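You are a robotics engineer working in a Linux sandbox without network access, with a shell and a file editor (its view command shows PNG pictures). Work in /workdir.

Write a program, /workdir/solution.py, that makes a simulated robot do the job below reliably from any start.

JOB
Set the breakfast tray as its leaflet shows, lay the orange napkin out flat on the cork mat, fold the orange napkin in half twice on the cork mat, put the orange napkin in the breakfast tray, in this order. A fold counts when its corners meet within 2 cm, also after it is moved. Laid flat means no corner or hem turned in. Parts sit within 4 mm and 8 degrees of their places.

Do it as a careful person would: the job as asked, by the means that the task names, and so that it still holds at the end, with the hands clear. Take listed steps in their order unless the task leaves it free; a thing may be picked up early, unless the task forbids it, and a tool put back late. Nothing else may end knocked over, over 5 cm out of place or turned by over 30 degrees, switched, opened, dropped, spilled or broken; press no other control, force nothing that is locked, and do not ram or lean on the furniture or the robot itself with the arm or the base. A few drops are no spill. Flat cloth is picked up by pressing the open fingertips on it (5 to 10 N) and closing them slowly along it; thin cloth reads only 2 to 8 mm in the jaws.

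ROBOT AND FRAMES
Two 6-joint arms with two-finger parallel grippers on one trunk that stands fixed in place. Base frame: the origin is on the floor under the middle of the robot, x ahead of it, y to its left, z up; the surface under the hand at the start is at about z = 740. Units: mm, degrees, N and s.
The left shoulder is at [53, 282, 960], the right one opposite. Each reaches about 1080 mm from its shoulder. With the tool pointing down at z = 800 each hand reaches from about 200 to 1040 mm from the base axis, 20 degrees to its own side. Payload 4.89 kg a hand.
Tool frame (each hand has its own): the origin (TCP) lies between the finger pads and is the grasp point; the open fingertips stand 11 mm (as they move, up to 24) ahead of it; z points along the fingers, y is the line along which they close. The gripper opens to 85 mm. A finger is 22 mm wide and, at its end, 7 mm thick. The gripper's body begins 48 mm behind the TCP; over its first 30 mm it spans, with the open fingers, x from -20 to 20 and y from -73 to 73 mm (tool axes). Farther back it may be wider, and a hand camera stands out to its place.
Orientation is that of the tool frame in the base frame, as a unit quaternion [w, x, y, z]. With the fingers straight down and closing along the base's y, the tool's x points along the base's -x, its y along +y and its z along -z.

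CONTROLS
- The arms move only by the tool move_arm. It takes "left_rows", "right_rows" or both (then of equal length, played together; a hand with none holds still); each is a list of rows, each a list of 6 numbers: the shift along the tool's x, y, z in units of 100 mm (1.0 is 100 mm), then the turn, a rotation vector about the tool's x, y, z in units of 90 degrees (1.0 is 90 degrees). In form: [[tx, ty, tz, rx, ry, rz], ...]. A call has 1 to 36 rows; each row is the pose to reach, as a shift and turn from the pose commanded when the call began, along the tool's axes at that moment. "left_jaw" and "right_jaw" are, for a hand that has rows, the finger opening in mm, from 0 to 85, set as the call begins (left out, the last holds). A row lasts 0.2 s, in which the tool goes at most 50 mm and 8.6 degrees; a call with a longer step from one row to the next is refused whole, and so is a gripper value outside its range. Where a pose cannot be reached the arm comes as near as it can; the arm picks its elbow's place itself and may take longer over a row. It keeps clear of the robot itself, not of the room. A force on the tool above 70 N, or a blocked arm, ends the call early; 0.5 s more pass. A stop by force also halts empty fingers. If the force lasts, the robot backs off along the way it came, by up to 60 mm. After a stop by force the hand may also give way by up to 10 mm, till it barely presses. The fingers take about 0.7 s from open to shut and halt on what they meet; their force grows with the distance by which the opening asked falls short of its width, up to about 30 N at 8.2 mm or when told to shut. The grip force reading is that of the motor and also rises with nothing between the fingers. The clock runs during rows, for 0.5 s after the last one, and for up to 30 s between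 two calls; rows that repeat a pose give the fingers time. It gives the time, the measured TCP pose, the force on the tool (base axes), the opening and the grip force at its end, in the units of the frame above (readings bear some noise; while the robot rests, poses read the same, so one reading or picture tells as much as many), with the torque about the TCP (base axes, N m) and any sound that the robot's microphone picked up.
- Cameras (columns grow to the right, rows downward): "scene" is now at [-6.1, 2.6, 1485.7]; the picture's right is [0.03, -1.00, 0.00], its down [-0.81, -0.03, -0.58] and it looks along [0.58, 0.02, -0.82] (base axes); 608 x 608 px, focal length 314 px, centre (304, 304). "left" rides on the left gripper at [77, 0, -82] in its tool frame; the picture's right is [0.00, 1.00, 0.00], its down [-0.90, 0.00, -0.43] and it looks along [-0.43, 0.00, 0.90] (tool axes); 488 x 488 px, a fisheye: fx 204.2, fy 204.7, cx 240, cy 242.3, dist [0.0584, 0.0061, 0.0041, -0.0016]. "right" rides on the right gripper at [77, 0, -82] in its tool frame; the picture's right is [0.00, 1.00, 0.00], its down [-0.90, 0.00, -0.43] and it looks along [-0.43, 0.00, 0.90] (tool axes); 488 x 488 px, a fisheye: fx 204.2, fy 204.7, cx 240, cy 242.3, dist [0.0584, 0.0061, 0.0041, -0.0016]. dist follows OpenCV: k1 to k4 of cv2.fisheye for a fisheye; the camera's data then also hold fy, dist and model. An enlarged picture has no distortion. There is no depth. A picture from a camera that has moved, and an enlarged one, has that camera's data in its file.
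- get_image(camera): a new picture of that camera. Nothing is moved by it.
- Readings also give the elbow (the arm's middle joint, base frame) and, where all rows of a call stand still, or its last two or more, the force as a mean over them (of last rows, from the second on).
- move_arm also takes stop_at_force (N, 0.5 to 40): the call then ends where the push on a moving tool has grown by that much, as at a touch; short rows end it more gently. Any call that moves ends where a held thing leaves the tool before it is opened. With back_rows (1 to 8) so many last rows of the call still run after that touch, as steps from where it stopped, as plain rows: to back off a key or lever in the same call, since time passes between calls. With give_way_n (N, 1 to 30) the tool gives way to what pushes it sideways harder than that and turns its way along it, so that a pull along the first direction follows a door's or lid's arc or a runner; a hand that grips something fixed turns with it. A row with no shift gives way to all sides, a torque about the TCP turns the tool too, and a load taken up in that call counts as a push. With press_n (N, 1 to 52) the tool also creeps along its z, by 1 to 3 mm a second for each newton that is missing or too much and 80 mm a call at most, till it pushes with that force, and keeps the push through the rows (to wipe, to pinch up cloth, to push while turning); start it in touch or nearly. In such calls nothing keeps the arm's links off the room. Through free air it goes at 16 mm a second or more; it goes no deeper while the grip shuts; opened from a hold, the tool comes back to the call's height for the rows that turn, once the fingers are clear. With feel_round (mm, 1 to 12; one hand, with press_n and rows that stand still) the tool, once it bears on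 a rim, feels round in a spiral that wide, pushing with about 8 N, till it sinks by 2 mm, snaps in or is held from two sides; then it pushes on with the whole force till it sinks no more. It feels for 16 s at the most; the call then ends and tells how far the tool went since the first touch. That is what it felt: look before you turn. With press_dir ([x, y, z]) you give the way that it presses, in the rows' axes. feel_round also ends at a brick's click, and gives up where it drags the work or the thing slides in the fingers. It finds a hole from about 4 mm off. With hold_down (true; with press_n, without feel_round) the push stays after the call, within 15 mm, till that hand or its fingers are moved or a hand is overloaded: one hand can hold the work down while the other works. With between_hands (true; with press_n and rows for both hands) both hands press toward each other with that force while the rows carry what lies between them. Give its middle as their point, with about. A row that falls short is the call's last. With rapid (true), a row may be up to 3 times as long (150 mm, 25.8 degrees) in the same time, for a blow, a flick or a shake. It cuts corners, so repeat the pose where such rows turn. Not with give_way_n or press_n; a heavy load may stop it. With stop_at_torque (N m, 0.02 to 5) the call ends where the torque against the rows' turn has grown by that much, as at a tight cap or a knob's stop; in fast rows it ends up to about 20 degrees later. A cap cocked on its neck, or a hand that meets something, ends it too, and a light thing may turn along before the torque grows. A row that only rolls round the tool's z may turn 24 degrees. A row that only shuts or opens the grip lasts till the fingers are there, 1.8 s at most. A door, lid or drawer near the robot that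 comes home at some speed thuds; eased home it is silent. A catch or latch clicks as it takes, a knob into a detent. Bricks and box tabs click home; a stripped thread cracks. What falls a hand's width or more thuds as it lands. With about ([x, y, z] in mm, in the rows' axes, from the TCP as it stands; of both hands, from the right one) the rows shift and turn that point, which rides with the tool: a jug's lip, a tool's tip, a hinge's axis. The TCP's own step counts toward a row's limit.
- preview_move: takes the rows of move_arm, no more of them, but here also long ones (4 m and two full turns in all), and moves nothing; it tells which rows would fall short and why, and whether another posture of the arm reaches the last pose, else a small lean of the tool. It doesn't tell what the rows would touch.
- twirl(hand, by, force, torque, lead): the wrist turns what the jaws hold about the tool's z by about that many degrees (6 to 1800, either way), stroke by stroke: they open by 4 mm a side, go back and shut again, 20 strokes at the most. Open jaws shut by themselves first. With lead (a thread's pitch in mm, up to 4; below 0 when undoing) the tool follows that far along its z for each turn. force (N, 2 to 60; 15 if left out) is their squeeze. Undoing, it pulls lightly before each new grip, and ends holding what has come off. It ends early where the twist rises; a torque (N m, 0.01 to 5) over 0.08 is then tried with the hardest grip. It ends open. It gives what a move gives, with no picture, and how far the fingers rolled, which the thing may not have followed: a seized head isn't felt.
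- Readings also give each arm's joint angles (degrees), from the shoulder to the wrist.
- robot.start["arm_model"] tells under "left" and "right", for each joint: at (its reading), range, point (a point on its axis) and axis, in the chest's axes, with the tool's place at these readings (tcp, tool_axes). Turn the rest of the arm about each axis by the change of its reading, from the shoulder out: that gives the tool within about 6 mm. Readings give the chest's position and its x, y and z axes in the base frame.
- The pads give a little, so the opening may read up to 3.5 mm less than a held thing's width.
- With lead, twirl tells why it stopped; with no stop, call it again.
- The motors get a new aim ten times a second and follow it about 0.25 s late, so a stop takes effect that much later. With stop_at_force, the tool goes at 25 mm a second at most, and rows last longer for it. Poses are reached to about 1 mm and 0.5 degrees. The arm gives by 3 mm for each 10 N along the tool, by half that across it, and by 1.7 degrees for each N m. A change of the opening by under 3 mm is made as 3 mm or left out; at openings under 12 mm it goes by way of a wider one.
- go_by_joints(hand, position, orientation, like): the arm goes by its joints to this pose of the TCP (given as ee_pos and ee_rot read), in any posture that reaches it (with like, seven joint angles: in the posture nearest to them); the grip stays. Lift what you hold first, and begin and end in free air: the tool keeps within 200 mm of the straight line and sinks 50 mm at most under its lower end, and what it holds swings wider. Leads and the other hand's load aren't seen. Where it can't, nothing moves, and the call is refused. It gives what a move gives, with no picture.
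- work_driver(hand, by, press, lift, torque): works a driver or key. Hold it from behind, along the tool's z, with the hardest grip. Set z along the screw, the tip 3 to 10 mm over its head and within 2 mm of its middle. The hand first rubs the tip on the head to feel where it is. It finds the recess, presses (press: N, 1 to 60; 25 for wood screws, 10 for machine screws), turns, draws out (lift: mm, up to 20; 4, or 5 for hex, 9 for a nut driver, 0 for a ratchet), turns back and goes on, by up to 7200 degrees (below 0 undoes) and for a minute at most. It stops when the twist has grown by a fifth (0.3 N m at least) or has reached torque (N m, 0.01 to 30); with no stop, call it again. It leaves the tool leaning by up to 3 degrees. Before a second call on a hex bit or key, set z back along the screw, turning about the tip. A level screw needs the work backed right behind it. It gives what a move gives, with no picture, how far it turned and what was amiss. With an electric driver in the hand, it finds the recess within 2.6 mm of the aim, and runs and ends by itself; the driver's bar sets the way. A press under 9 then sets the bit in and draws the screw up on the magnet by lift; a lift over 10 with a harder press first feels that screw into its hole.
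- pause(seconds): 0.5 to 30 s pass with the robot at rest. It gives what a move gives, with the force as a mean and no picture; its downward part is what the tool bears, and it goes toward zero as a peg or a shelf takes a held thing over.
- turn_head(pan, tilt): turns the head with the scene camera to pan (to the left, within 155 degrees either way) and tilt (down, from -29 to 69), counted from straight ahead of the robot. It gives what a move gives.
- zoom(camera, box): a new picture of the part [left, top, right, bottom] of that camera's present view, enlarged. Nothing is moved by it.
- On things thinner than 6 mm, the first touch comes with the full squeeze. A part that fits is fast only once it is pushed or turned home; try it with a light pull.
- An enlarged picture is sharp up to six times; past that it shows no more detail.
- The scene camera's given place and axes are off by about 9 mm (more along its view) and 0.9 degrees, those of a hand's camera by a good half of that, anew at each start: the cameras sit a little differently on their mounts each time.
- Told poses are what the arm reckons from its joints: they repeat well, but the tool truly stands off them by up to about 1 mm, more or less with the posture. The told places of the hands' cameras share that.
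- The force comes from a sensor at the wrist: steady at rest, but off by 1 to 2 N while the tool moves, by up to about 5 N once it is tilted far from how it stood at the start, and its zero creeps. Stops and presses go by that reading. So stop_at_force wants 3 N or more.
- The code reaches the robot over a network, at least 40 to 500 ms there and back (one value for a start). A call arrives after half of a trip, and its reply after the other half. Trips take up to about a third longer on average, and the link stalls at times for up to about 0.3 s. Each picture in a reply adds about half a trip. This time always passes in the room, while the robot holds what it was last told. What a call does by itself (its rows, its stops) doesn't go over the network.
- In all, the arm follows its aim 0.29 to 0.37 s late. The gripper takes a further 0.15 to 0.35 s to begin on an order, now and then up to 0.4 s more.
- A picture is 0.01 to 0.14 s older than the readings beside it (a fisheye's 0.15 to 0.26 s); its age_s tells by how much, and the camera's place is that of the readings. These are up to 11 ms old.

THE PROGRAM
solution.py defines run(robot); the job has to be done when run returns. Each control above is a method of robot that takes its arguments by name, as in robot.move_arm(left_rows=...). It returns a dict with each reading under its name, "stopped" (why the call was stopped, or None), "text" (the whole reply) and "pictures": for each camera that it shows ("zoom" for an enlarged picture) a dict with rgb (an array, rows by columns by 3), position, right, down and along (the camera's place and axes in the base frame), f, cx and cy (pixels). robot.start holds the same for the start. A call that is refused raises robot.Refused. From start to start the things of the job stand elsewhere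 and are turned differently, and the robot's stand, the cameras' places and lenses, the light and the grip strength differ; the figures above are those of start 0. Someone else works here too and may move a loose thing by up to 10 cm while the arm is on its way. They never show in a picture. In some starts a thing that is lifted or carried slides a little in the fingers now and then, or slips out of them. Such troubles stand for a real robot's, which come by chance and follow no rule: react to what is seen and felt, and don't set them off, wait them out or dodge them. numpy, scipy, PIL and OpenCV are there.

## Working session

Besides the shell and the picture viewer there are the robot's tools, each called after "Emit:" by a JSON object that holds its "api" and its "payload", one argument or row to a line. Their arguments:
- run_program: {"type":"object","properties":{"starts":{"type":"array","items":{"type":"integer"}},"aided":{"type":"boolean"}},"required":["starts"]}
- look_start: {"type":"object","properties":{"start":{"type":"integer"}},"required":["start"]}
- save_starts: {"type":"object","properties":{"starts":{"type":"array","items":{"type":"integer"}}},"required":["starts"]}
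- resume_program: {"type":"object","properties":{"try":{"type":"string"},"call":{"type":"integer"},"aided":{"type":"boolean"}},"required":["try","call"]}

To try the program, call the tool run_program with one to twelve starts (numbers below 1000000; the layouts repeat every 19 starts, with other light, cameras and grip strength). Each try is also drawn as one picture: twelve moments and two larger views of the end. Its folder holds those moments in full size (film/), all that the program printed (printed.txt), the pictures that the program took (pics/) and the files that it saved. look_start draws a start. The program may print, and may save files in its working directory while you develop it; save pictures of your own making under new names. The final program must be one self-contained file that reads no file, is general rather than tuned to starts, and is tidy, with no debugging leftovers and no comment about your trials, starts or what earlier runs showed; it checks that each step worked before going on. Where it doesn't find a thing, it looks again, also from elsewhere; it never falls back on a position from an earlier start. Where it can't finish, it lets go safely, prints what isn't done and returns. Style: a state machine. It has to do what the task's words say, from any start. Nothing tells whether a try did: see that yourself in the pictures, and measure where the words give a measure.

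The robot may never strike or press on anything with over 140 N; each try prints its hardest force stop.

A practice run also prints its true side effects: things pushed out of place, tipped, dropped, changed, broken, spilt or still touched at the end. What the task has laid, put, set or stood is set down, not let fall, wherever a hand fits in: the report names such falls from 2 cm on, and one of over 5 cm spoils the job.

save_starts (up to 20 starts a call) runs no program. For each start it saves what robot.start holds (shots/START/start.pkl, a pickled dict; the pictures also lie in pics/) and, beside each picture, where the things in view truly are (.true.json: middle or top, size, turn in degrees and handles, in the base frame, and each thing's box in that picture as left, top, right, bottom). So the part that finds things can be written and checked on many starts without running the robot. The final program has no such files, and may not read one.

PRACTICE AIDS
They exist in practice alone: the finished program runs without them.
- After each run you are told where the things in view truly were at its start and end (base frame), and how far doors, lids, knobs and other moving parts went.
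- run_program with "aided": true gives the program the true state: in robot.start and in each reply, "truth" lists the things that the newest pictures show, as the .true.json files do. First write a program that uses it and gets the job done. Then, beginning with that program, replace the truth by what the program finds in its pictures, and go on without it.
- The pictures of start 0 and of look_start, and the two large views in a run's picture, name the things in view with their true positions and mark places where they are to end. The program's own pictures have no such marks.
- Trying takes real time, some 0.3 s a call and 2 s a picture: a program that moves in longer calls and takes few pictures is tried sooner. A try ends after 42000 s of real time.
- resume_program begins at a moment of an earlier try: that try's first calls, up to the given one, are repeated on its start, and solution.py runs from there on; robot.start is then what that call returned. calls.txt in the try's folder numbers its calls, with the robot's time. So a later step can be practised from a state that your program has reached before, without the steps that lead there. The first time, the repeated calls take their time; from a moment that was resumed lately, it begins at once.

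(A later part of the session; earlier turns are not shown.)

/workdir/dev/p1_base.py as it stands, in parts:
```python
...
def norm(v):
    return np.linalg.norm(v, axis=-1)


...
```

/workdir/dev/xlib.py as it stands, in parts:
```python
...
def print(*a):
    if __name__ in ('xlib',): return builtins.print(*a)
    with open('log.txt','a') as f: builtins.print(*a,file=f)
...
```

View /workdir/pics/m.png

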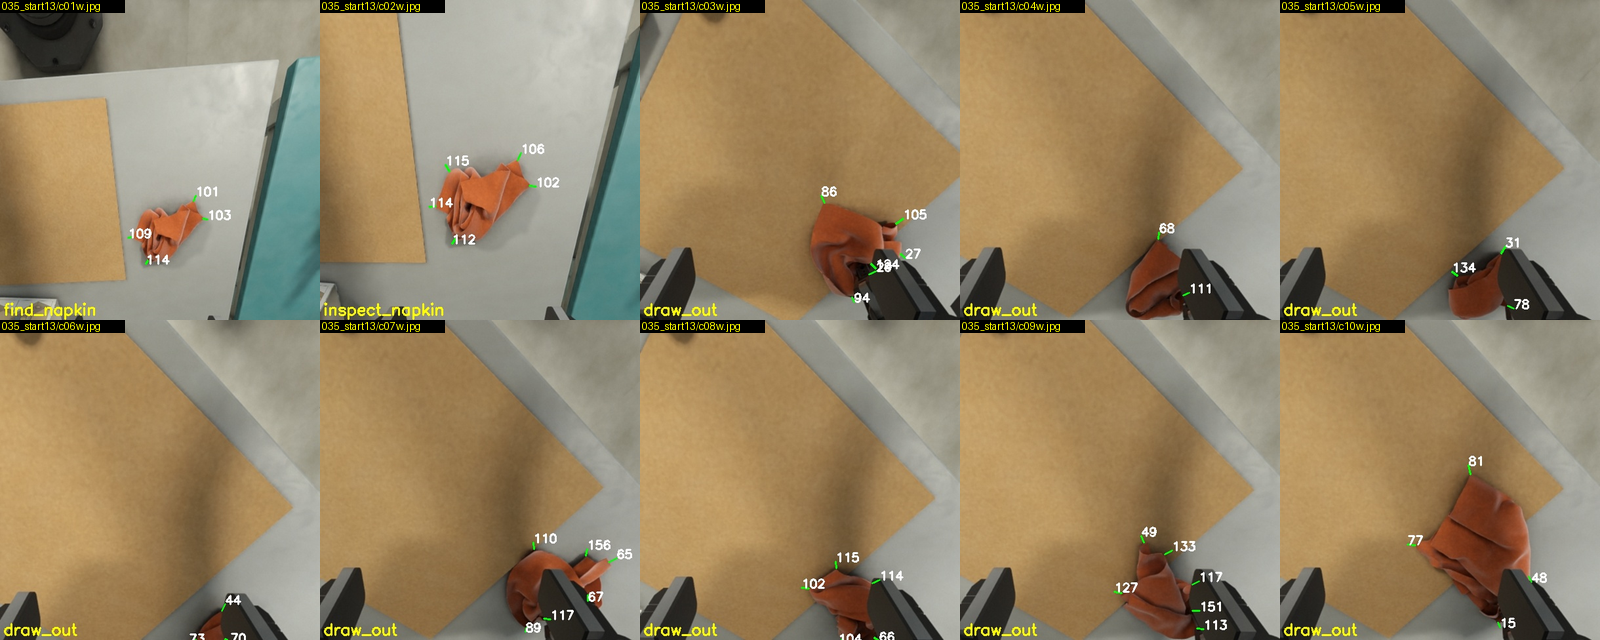

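View /workdir/pics/m2.png

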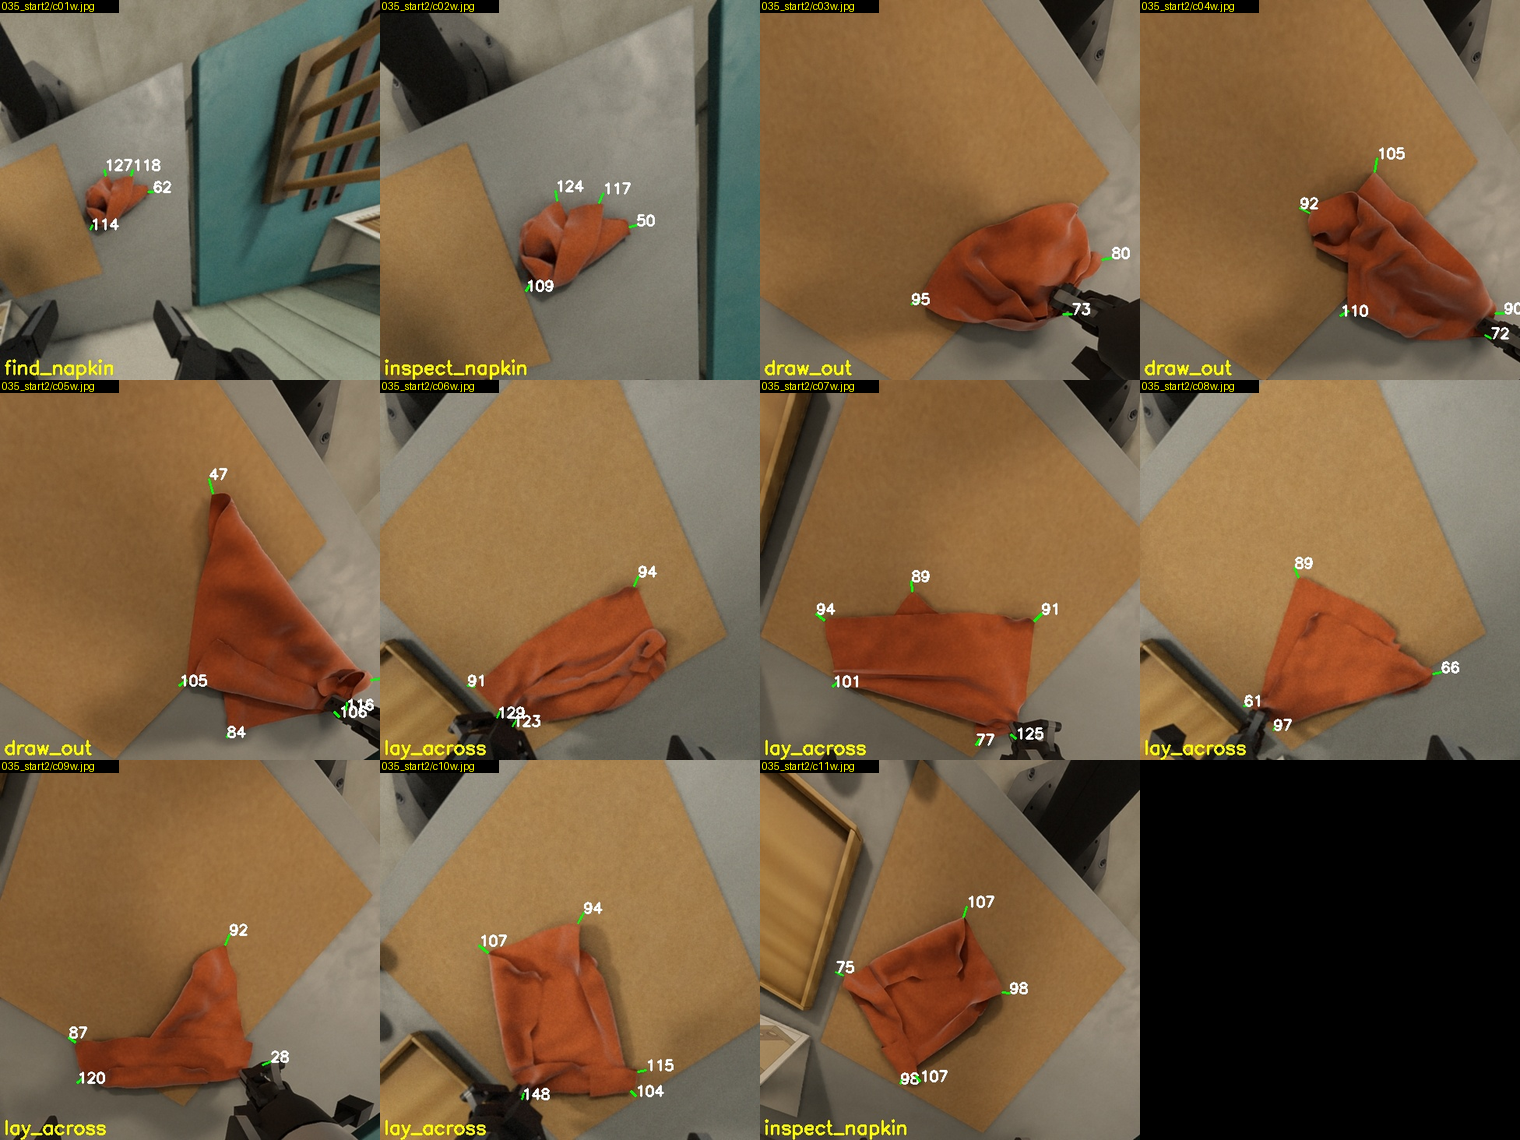

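```bash
cd /workdir && cat dev/p6_tray.py
```

```text
# ----------------------------------------------------------- state machine

PARK_Z = 1120.0
HOVER_Z = 880.0


class Stuck(Exception):
    """The job cannot be finished."""


class Survey:
    """States that find the mat and the tray. Each state is a method that returns the next one."""

    def __init__(self, body):
        self.body = body
        self.facing = body.readings["head pan, tilt"][0]
        self.mat = self.tray = None
        self.attempts = Counter()

    def attempt(self, what, limit):
        """Counts one more go at something, and tells how many came before."""
        if self.attempts[what] >= limit:
            raise Stuck("could not " + what)
        self.attempts[what] += 1
        return self.attempts[what] - 1

    def parking(self, hand):
        angle = 1.5 * self.facing + 22 * SIDE[hand]
        return Pose(at_height(shoulder(hand) + 430 * heading(angle), PARK_Z), tool_down(angle + 18 * SIDE[hand]))

    def find_mat(self):
        tries = self.attempt("find the cork mat", 5)
        self.body.travel({hand: self.parking(hand) for hand in SIDE}, PARK_Z)
        self.body.turn_head(self.facing + (0, 25, -25, 50, -50)[tries], 48)
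        self.mat = find_slab(self.body.look("scene"), MAT_SIZE, 700 * heading(self.facing), self.facing)
        return self.find_tray if self.mat else self.find_mat

    def find_tray(self):
        tries = self.attempt("find the tray", 8)
        over = self.mat.point(-30, (-350, -500, -200, 0)[tries % 4], 1050)
        self.body.travel({"right": camera_over("right", over, self.mat.yaw)}, 1050, jaws=85, settle=1)
        self.tray = find_slab(self.body.look("right"), TRAY_SIZE, over, self.mat.yaw)
        return self.calibrate_cameras if self.tray else self.find_tray

    def calibrate_cameras(self):
        """Finds how the cameras sit on their mounts, from the tray's and the mat's edges."""
        body, mat = self.body, self.mat
        pictures = [("right", body.zoom("right", circle(self.tray.centre, 235)).picture),
                    ("scene", body.zoom("scene", circle(mat.centre, 300)).picture)]
        body.travel({"left": camera_over("left", mat.point(-60, 100, 1060), mat.yaw)}, 1060, jaws=85, settle=2)
        pictures.append(("left", body.zoom("left", Slab((420, 420, 0), *mat.place).vertices()).picture))
        for turn, z in ((-75, 910), (0, 870), (85, 910)):
            spots = {hand: mat.point(-160, 160 * side) for hand, side in SIDE.items()}
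            body.travel({hand: camera_over(hand, at_height(spots[hand], z), mat.yaw + turn) for hand in SIDE},
                        z, jaws=85, settle=2)
            pictures += [(hand, body.zoom(hand, circle(spots[hand], 110)).picture) for hand in SIDE]
        errors, self.mat, self.tray, seen = calibrate(pictures, mat, self.tray)
        body.errors.update(errors)
        return self.choose_part if seen > 0.6 else self.find_mat


class TraySetting(Survey):
    """States that stand the parts in the tray's rack, with the right hand."""

    def __init__(self, body):
        super().__init__(body)
        self.waiting = list(PARTS)
        self.things = []
        self.target = self.width = self.source = self.grip = None

    @property
    def part(self):
        return self.waiting[0]

    def loose(self, kind):
        return [thing.foot for thing in self.things if thing.kind == kind]

    def note(self, seen):
        """Updates where the things stand that are not in the rack yet."""
        seats = [seat_of(part, self.tray) for part in PARTS if part not in self.waiting]
        for thing in seen:
            if all(norm(level(thing.foot - seat)) > 20 for seat in seats):
                self.forget(thing.foot)
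                if thing.kind != "pot":
                    self.things = [old for old in self.things if old.kind != thing.kind]
                self.things.append(thing)

    def forget(self, place):
        self.things = [thing for thing in self.things if norm(level(thing.foot - place)) > 22]

    def missing(self):
        wanted = Counter(part.kind for part in self.waiting)
        return [kind for kind in wanted if len(self.loose(kind)) != wanted[kind]]

    def choose_part(self):
        if not self.waiting:
            return self.find_napkin
        if self.part.kind in self.missing():
            return self.search_parts
        feet = self.loose(self.part.kind)
        self.target = feet[0]
        return self.tell_salt if len(feet) > 1 else self.pick_part

    def search_parts(self):
        """Looks over the tray's surroundings, tile by tile, till everything still needed is found."""
        tries = self.attempt("find the " + self.part.name, 5)
        ahead, left, z = ((-70, 0, 1020), (-150, -80, 980), (-120, 150, 980))[tries % 3]
        self.body.travel({"right": camera_over("right", self.tray.point(ahead, left, z), self.tray.yaw)},
                         HOVER_Z, jaws=85, settle=2)
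        self.things, tiles = [], []
        for tile in ((-180, 130), (-180, -40), (-180, -210), (-30, -240), (-150, 280), (-30, -70), (-30, 100),
                     (0, 270), (120, -240)):
            centre = self.tray.point(*tile)
            tiles.append((self.body.zoom("right", circle(centre + 40 * UP, 115)), centre, 150))
            self.note(find_things(*tiles[-1]))
            if not self.missing():
                break
        if self.part.kind == "egg" and not self.loose("egg"):
            for middle, _ in filter(None, itertools.starmap(find_fallen_egg, tiles)):
                self.target = at_height(middle, TABLE_Z)
                return self.pick_fallen_egg
        return self.choose_part

    def tell_salt(self):
        """Looks at both pots from the side; the paler one holds the salt."""
        self.attempt("tell the salt from the pepper", 8)
        shades = []
        for foot in self.loose("pot"):
            others = [thing.foot for thing in self.things if thing.foot is not foot]

            def free_view(turn):
                line = foot + np.outer((30, 50, 70), heading(self.tray.yaw + turn))
                return min(45, *(norm((line - other)[:, :2]).min() for other in others))

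            side = max((-60, 60, -90, 90, -30, 30), key=free_view)
            eye = at_height(foot + 190 * heading(self.tray.yaw + side), HOVER_Z)
            self.body.travel({"right": camera_over("right", eye, self.tray.yaw - 45 * np.sign(side))},
                             HOVER_Z, jaws=85, settle=1)
            shades.append(paleness(self.body.zoom("right", circle(foot + 25 * UP, 60)), foot))
        self.target = self.loose("pot")[int(np.argmax(shades))]
        return self.pick_part if max(shades) > 1.5 * min(shades) else self.search_parts

    def sight(self, pose, jaws):
        """Goes to the pose and gives (view, the target's mark as seen), or None if it has gone."""
        self.body.travel({"right": pose}, pose.p[2], jaws=jaws, settle=2)
        view = self.body.zoom("right", circle(self.target + 40 * UP, 75))
        seen = find_things(view, self.target, 110)
        foot = nearest(seen, self.part.kind, self.target, 18)
        self.forget(self.target)
        self.note(seen)
        return None if foot is None else (view, foot + SHAPES[self.part.kind].mark * UP)

    def others(self):
        """The things that the part in work has to keep clear of."""
        seated = [Thing(part.kind, seat_of(part, self.tray)) for part in PARTS
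                  if part not in self.waiting and part.hole != self.part.hole]
        return seated + [thing for thing in self.things if norm(level(thing.foot - self.target)) > 22]

    def grip_pose(self, foot, yaw, tilt):
        turn = tool_down(yaw, tilt)
        pads = foot + (self.part.tips + 12) * UP
        return Pose(pads - (tip_length(2 * SHAPES[self.part.kind].radius) - 12) * turn[:, 2], turn)

    def held_at(self, foot):
        """The pose that has the held part upright, with its foot at this place."""
        return Pose(foot + self.grip.p, self.grip.R)

    def choose_grip(self, opening):
        """The heading and tilt at which the hand reaches the target with most room for its fingers."""
        def merit(grip):
            yaw, tilt = grip
            return (min(finger_room(self.target, yaw, opening, self.others(), self.tray), 12)
                    + 100 * all(reaches("right", self.grip_pose(self.target + z * UP, *grip)) for z in (0, 72))
                    - 0.01 * abs(yaw - self.tray.yaw) + 0.1 * tilt)

        return max(itertools.product(self.tray.yaw + np.arange(-90, 91, 10), range(0, -29, -4)), key=merit)

    def lower(self, pose, speed):
        """Feels its way down to the pose; tells whether it got there."""
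        return any(self.body.move({"right": [pose]}, speed, stop_at_force=5)
                   and self.body.pose("right").p[2] < pose.p[2] + 3 for _ in range(2))

    def pick_part(self):
        self.attempt("pick up the " + self.part.name, 8)
        body, shape = self.body, SHAPES[self.part.kind]
        opening = 2 * shape.radius + 14
        first = self.sight(camera_over("right", at_height(self.target, HOVER_Z), self.tray.yaw), 85)
        if first is None:
            return self.choose_part
        self.target = first[1] - shape.mark * UP
        yaw, tilt = self.choose_grip(opening)
        second = self.sight(self.grip_pose(self.target + 72 * UP, yaw, tilt), opening)
        if second is None:
            return self.choose_part
        foot = triangulate([first, second]) - shape.mark * UP
        if not -4 < foot[2] - TABLE_Z < 32 or norm(level(foot - self.target)) > 6:
            return self.choose_part
        self.source, self.grip = self.grip_pose(foot, yaw, tilt), self.grip_pose(np.zeros(3), self.tray.yaw, tilt)
        return self.carry_part if self.grasp() else self.start_over

    def pick_fallen_egg(self):
        """Takes an egg that lies on its side, and turns it upright in the air."""
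        self.attempt("stand the egg up again", 4)
        body, egg = self.body, SHAPES["egg"]
        body.travel({"right": camera_over("right", at_height(self.target, HOVER_Z), self.tray.yaw)},
                    HOVER_Z, jaws=2 * egg.radius + 12, settle=2)
        found = find_fallen_egg(body.zoom("right", circle(self.target + egg.radius * UP, 50)), self.target, 60)
        if found is None:
            return self.search_parts
        middle, blunt = found

        def pose(place, yaw, tilt):
            turn = tool_down(yaw, tilt)
            return Pose(place - turn @ vec(-6, 0, tip_length(2 * egg.radius) - 5), turn)

        outward = bearing(middle - shoulder("right"))
        yaw = max((outward + wrap(blunt + flip - outward) for flip in (0, 180)),
                  key=lambda yaw: reaches("right", pose(middle, yaw, 20)))
        turns = np.linspace((yaw, 20), (self.tray.yaw + 125, -70), 8)
        self.source, self.grip = pose(middle, *turns[0]), pose(egg.mark * UP, *turns[-1])
        upright = (body.travel({"right": pose(middle + 70 * UP, *turns[0])}, HOVER_Z) and self.grasp()
                   and body.move({"right": [pose(middle + 55 * UP, *turn) for turn in turns]}, 80))
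        return self.carry_part if upright else self.start_over

    def grasp(self):
        """Comes down on the part and grips it; tells whether the jaws have found its width."""
        body, width = self.body, 2 * SHAPES[self.part.kind].radius
        if body.move({"right": [Pose(self.source.p + 40 * UP, self.source.R)]}) and self.lower(self.source, 20):
            body.stay(["right"], jaws=width - (5 if self.part.kind == "egg" else 10))
            if abs(body.opening("right") - width) < 3.5:
                self.width = body.opening("right")
                self.forget(self.target)
        return self.holding()

    def holding(self):
        return self.width is not None and self.body.opening("right") > self.width - 2.5

    def let_go(self):
        self.body.stay(["right"], jaws=2 * SHAPES[self.part.kind].radius + 14)
        self.width = None
        self.body.move({"right": [self.body.raised("right", HOVER_Z)]}, speed=120, settle=1)

    def start_over(self):
        """Puts a part that is still in the hand back where it stood, and looks anew."""
        if self.holding():
            self.body.travel({"right": Pose(self.source.p + 25 * UP, self.source.R)}, HOVER_Z)
            self.lower(self.source, 12)
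        self.let_go()
        return self.search_parts

    def convey(self, start, end):
        """Carries the part low over the tray's rim and round the other things; tells whether it got there."""
        others, radius = self.others(), SHAPES[self.part.kind].radius

        def gap(via):
            way = np.r_[np.linspace(start, via, 40), np.linspace(via, end, 40)]
            return room(way, others) - radius

        vias = Plan((start + end) / 2, 180, 30).points.reshape(-1, 3)
        via = min(vias, key=lambda via: np.hypot(norm(via - start), norm(via - end)) - 30 * min(gap(via), 14))
        z = max(end[2], TABLE_Z + (40 if gap(via) > 7 else 95))
        way = [self.held_at(foot) for foot in (at_height(via, z), at_height(end, z), end)]
        return (self.body.move({"right": [self.body.raised("right", way[0].p[2])]}, 80) and self.holding()
                and self.body.move({"right": way}, 150, settle=2) and self.holding())

    def carry_part(self):
        """Stops beside the rack for a fresh look at the tray, then brings the part over its place."""
        lookout = self.tray.point(70, -55, TABLE_Z + 40)
        if not self.convey(self.target, lookout):
            return self.start_over
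        rack = np.array([self.tray.point(a, b, TRAY_RIM_Z) for a in (-130, 130) for b in (-180, 20)])
        tray, seen = refine_slab(self.body.zoom("right", rack), self.tray)
        if seen < 0.2:
            self.start_over()
            return self.find_tray
        self.tray = tray
        return self.seat_part if self.convey(lookout, seat_of(self.part, tray) + 30 * UP) else self.start_over

    def enters_hole(self, seat):
        """Steps the part down into the hole's mouth; tells whether it went in without meeting the rim."""
        body = self.body
        body.move({"right": [self.held_at(seat + (RACK_DEPTH + 4) * UP)]}, speed=40, settle=4)
        free = body.force("right")[2]
        for _ in range(5):
            body.nudge({"right": -1.5 * UP})
            if body.force("right")[2] > free + 3.5:
                body.nudge({"right": 6 * UP})
                return False
        return True

    def seat_part(self):
        seat = seat_of(self.part, self.tray)
        for place in (seat, *circle(seat, 1.5, 6)[[0, 2, 4, 1, 3, 5]]):
            if self.part.kind == "egg" or self.enters_hole(place):
                self.lower(self.held_at(place), 10)
                self.let_go()
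                return self.check_part
        return self.start_over

    def check_part(self):
        seat = seat_of(self.part, self.tray)
        if not stands_at(self.body.zoom("right", circle(seat + 40 * UP, 45)), self.part.kind, seat):
            return self.search_parts
        self.waiting.pop(0)
        return self.choose_part
```

```bash
cd /workdir && grep -H "RESULT inspect" runs/035_*/log.txt | grep -E "open (0.9|1.0)" | sed 's/runs.035_//; s/.log.txt:RESULT inspect_napkin//; s/d01.*//; s/  */ /g'; for s in 0 3 4 15; do grep -B12 "RESULT fold_once" runs/035_start$s/log.txt | grep -E "RESULT|cloth" | sed 's/d01.*//; s/  */ /g'; sed '/RESULT fold_once/q' runs/035_start$s/log.txt | grep " nap " | tail -1; done
```

```text
start0 sides [299.6 284.7 296.8 292.7] gaps [3.3 9.3 1.9 5.9] | open 0.97 top 754.0 z [744. 744. 744. 744.] 
start0 sides [300.8 289.6 296.6 291.1] gaps [4.8 8.6 3. 5.1] | open 0.98 top 756.0 z [744. 744. 744. 744.] 
start1 sides [297.8 292.7 302.8 292.2] gaps [7.3 9. 7.3 4.5] | open 0.99 top 756.0 z [744. 744. 744. 747.] 
start1 sides [297.3 293.3 303.4 290.8] gaps [ 7.7 10. 7.6 3.9] | open 0.99 top 756.0 z [744. 744. 744. 747.] 
start11 sides [298.9 287.3 298.4 294.3] gaps [13.2 6.1 6.4 3.8] | open 0.97 top 765.0 z [754. 745. 744. 765.] 
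start11 sides [299.5 288.9 297.9 292.6] gaps [12.5 6.3 5.8 2.3] | open 0.97 top 765.0 z [754. 745. 744. 765.] 
start15 sides [299. 284.6 299.1 290.8] gaps [ 6. 11.7 2.9 10.5] | open 0.96 top 754.0 z [744. 744. 749. 744.] 
start15 sides [300.8 283.8 298.3 292.8] gaps [ 6.4 10.3 2.1 11.7] | open 0.96 top 756.0 z [744. 744. 747. 744.] 
start15 sides [300.4 286.2 299.7 292.7] gaps [8.8 7.3 0.2 6.4] | open 0.97 top 754.0 z [744. 744. 747. 744.] 
start3 sides [298.1 278.5 298.5 298.3] gaps [10.3 0.4 7.1 3.8] | open 0.95 top 757.0 z [744. 744. 748. 755.] 
start3 sides [299.4 281.1 299. 298.7] gaps [7.6 0.4 6.6 5. ] | open 0.98 top 755.0 z [744. 744. 748. 755.] 
start4 sides [300.6 294.2 299.9 289.2] gaps [7.4 7.7 5.5 3.3] | open 0.99 top 753.0 z [744. 744. 744. 744.] 
start5 sides [298. 292. 300. 291.8] gaps [9.5 3. 6.5 3.2] | open 0.99 top 756.0 z [744. 744. 756. 744.] 
start7 sides [298.2 294.5 303.6 294. ] gaps [10.3 6.4 3.8 2.7] | open 0.98 top 756.0 z [756. 745. 744. 756.] 
start7 sides [299.6 294.7 302.5 292.9] gaps [10.2 6.6 4.1 3.2] | open 0.99 top 756.0 z [756. 745. 744. 756.] 
 -> cloth 11 area 0.508 [([694.0, -42.0], 83), ([901.0, 160.0], 86), ([804.0, 269.0], 96), ([591.0, 62.0], 95)]
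RESULT fold_once sides [139.9 287.7 151.4 303.6] gaps [2.1 0.9 6.1 7.8] | open 0.49 top 765.0 z [744. 744. 744. 745.] 
     nap [[802, 271, 744], [805, 266, 744], [590, 61, 744], [591, 63, 745]] 0.49 765.0
 -> cloth 12 area 0.510 [([661.0, -39.0], 89), ([869.0, 176.0], 82), ([773.0, 270.0], 92), ([556.0, 66.0], 87)]
RESULT fold_once sides [148.3 294.7 142.9 303.4] gaps [1.9 3.2 5. 5.4] | open 0.49 top 767.0 z [752. 744. 744. 756.] 
     nap [[560, 67, 752], [558, 63, 744], [773, 269, 744], [781, 258, 756]] 0.49 767.0
 -> cloth 12 area 0.525 [([649.0, -41.0], 84), ([800.0, 217.0], 85), ([673.0, 291.0], 90), ([527.0, 32.0], 94)]
RESULT fold_once sides [151. 294.1 150.1 301.2] gaps [2. 0.9 5.1 9.3] | open 0.51 top 757.0 z [744. 744. 744. 744.] 
     nap [[671, 290, 744], [675, 285, 744], [527, 31, 744], [526, 38, 744]] 0.51 757.0
 -> cloth 14 area 0.517 [([607.0, -179.0], 85), ([817.0, 32.0], 87), ([716.0, 138.0], 92), ([509.0, -75.0], 89)]
RESULT fold_once sides [149.1 294.8 147.1 303.3] gaps [1.9 1.4 4.2 9.1] | open 0.5 top 760.0 z [745. 744. 745. 744.] 
     nap [[509, -83, 745], [509, -73, 744], [716, 137, 745], [717, 126, 744]] 0.5 760.0
```

```bash
cd /workdir && grep -h "left the" runs/035_*/log.txt runs/032_*/log.txt | sort | uniq -c; grep -h -i "TEXT.*stop" runs/035_*/log.txt | cut -c1-110 | sed 's/[0-9]\+/N/g' | sort | uniq -c; grep -n "^LOWER" dev/old_p7e.txt; grep -B3 -A6 "left the" runs/035_start5/log.txt | cut -c1-260; grep -n "left the\|stopped" runs/035_start5/calls.txt | head -5 | cut -c1-300; sed -n '/def refine_slab/,/^def /p;/def find_slab/,/^def /p' dev/p2_see.py
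```

```text
      1      TEXT stopped in row 3 (right hand): the held thing left the tool; the commanded pose is now the measured one
      2      TEXT stopped in row 4 (left hand): the held thing left the tool; the commanded pose is now the measured one
      1      TEXT stopped in row 4 (right hand): the held thing left the tool; the commanded pose is now the measured one
     12      TEXT stopped in row N (left hand): the force on the tool changed by as much as was asked; the commanded 
      9      TEXT stopped in row N (left hand): the force on the tool changed by as much as was asked; the commanded p
      1      TEXT stopped in row N (left hand): the force on the tool passed its limit at N N (the readings are from 
      1      TEXT stopped in row N (left hand): the held thing left the tool; the commanded pose is now the measured o
     13      TEXT stopped in row N (right hand): the force on the tool changed by as much as was asked; the commanded
      6      TEXT stopped in row N (right hand): the force on the tool changed by as much as was asked; the commanded 
     43      TEXT stops so far: N, the hardest at N N
14:LOWER_HALF_EXTRA = 4.0
15:LOWER_HEM_SHOWING = 9.0
     nap [[579, -130, 744], [573, 163, 744], [829, 164, 756], [827, -125, 744]] 0.88 759.0
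STATE spread
  [108 264.5s r1795] move_arm l_rows=4 r_rows=4 | l [618.8, 159.5, 903.6] o0.0 g26.6 F[0.1, -0.2, -0.1] | r [617.0, -116.2, 902.0] o2.0 g14.0 F[-0.3, 0.1, -0.7]
     TEXT stopped in row 4 (left hand): the held thing left the tool; the commanded pose is now the measured one
     nap [[623, -138, 839], [526, 93, 744], [809, 110, 751], [730, -168, 744]] 0.67 887.0
STATE inspect_napkin
  [109 266.2s r1805] move_arm r_rows=4 | r [616.6, -116.0, 793.6] o2.0 g13.4 F[-0.5, 0.6, 0.3]
     nap [[610, -133, 744], [526, 93, 744], [809, 110, 751], [729, -167, 744]] 0.67 786.0
  [110 268.4s r1817] move_arm l_rows=2 l_jaw=52.0 r_rows=2 r_jaw=52.0 | l [618.9, 159.5, 903.6] o52.0 g0.0 F[-0.4, 0.2, -0.8] | r [616.8, -116.0, 793.2] o51.6 g0.1 F[-0.3, 0.4, -0.1]
     nap [[597, -138, 744], [526, 93, 744], [809, 110, 751], [729, -167, 744]] 0.67 791.0
def find_slab(view, size, around, facing):
    """The wood- or cork-coloured rectangle of this size that the view shows, or None."""
    plan = Plan(at_height(around, TABLE_Z + size[2] / 2), 800, 3.0)
    mask = view.sample(Colours(view.rgb).mask(20, 50, 0.3), plan.points)
    mask = cv2.morphologyEx(cv2.morphologyEx(mask, cv2.MORPH_CLOSE, disc(1)), cv2.MORPH_OPEN, disc(11))
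    best, least = None, 0.2
    for outline in outlines(mask):
        cell, sides, angle = cv2.minAreaRect(outline)
        if cv2.contourArea(outline) < 0.7 * sides[0] * sides[1]:
            continue
        yaw = facing + wrap(angle - facing, 90.0)
        if abs(wrap(yaw - angle, 180.0)) > 45:
            sides = sides[::-1]
        misfit = np.abs(np.log(vec(*sides) * plan.step / size[:2])).max()
        if misfit < least:
            best, least = Slab(size, *plan.point(cell)[:2], yaw), misfit
    return best


def refine_slab(view, slab, reaches=(12, 4, 1.5)):
def refine_slab(view, slab, reaches=(12, 4, 1.5)):
    """The slab fitted to its edges in the view, and the share of them that was seen."""
    warmth = Colours(view.rgb).warmth
    place, seen = fit_outlines(lambda x: [(view, warmth, Slab(slab.size, *x).vertices())],
                               slab.place, vec(30, 30, 8), reaches)
    return Slab(slab.size, *place), seen[0]


def calibrate(pictures, mat, tray):
```

```bash
cd /workdir && cat > fd.py <<'E'
import sys,glob,re,numpy as np
np.set_printoptions(precision=0,suppress=True,linewidth=200)
# fold-1 analysis: per hand, half lengths at pinch (bottom, top) and final top-minus-bottom offset (out past hem, outward along, z)
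for d in sorted(glob.glob('runs/%s_*'%sys.argv[1]),key=lambda d:int(re.findall(r'start(\d+)',d)[0])):
    st=None; C=None
    for l in open(d+'/log.txt'):
        if l.startswith('STATE'): st=l.split()[1]; C0=C; P=Q=None
        elif l.startswith('     nap'): C=np.array(eval(l[9:l.rindex(']')+1]),float)
        elif st=='fold_once' and l.startswith('  [') and '| l' in l and '| r' in l:
            H=np.array([eval(x) for x in re.findall(r'\| [lr] (\[[^\]]*\])',l)])
            if 'press_n' in l and P is None: P=H
            if 'jaw=52' in l and Q is None: Q=H
        elif l.startswith('RESULT fold_once') and P is not None:
            f=lambda H:np.cross([0,0,1],(H[0]-H[1])/np.linalg.norm(H[0]-H[1]))
            s=np.sign((Q.mean(0)-C.mean(0))@f(Q)); lead=s*f(P); way=s*f(Q); o=[]
            for k in (0,1):
                i=np.argsort(np.linalg.norm(C0-P[k],axis=1))[:2]; b,t=sorted(i,key=lambda j:-(C0[j]-P[k])@lead)
                out=(Q[k]-Q[1-k])/np.linalg.norm(Q[0]-Q[1]); v=C[t]-C[b]
                o.append('%s halves %.0f %.0f z0 %.0f %.0f -> %s'%('LR'[k],(C0[b]-P[k])@lead,(P[k]-C0[t])@lead,C0[b][2]-744,C0[t][2]-744,np.array([-v@way,v@out,v[2]])))
            print(d[9:],' | '.join(o))
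E
python3 fd.py 035; python3 fd.py 039; python3 fd.py 034; python3 fd.py 022
```

```text
start0 L halves 146 144 z0 0 0 -> [6. 1. 0.] | R halves 152 142 z0 0 0 -> [ 1. -2.  1.]
start3 L halves 154 138 z0 4 11 -> [-13.  -2.  12.] | R halves 147 142 z0 0 0 -> [ 1. -4.  8.]
start4 L halves 148 144 z0 0 0 -> [6. 2. 0.] | R halves 150 144 z0 0 0 -> [ 4. -6.  0.]
start15 L halves 148 142 z0 0 3 -> [8. 7. 1.] | R halves 146 144 z0 0 0 -> [ 7. -7. -1.]
start0 L halves 150 146 z0 5 0 -> [ 8. -6.  8.] | R halves 146 137 z0 9 0 -> [15. 11. 24.]
start7 L halves 150 142 z0 10 0 -> [  9. -10.  -8.] | R halves 153 141 z0 3 0 -> [-31.  14.  -2.]
start5 L halves 141 145 z0 17 0 -> [22.  9.  7.] | R halves 153 138 z0 2 1 -> [2. 5. 5.]
start7 L halves 149 138 z0 9 7 -> [ 1. -9.  9.] | R halves 151 141 z0 0 0 -> [-1.  3.  0.]
start10 L halves 138 137 z0 9 0 -> [ 8.  7. 10.] | R halves 149 144 z0 5 0 -> [ 6. -4.  0.]
```

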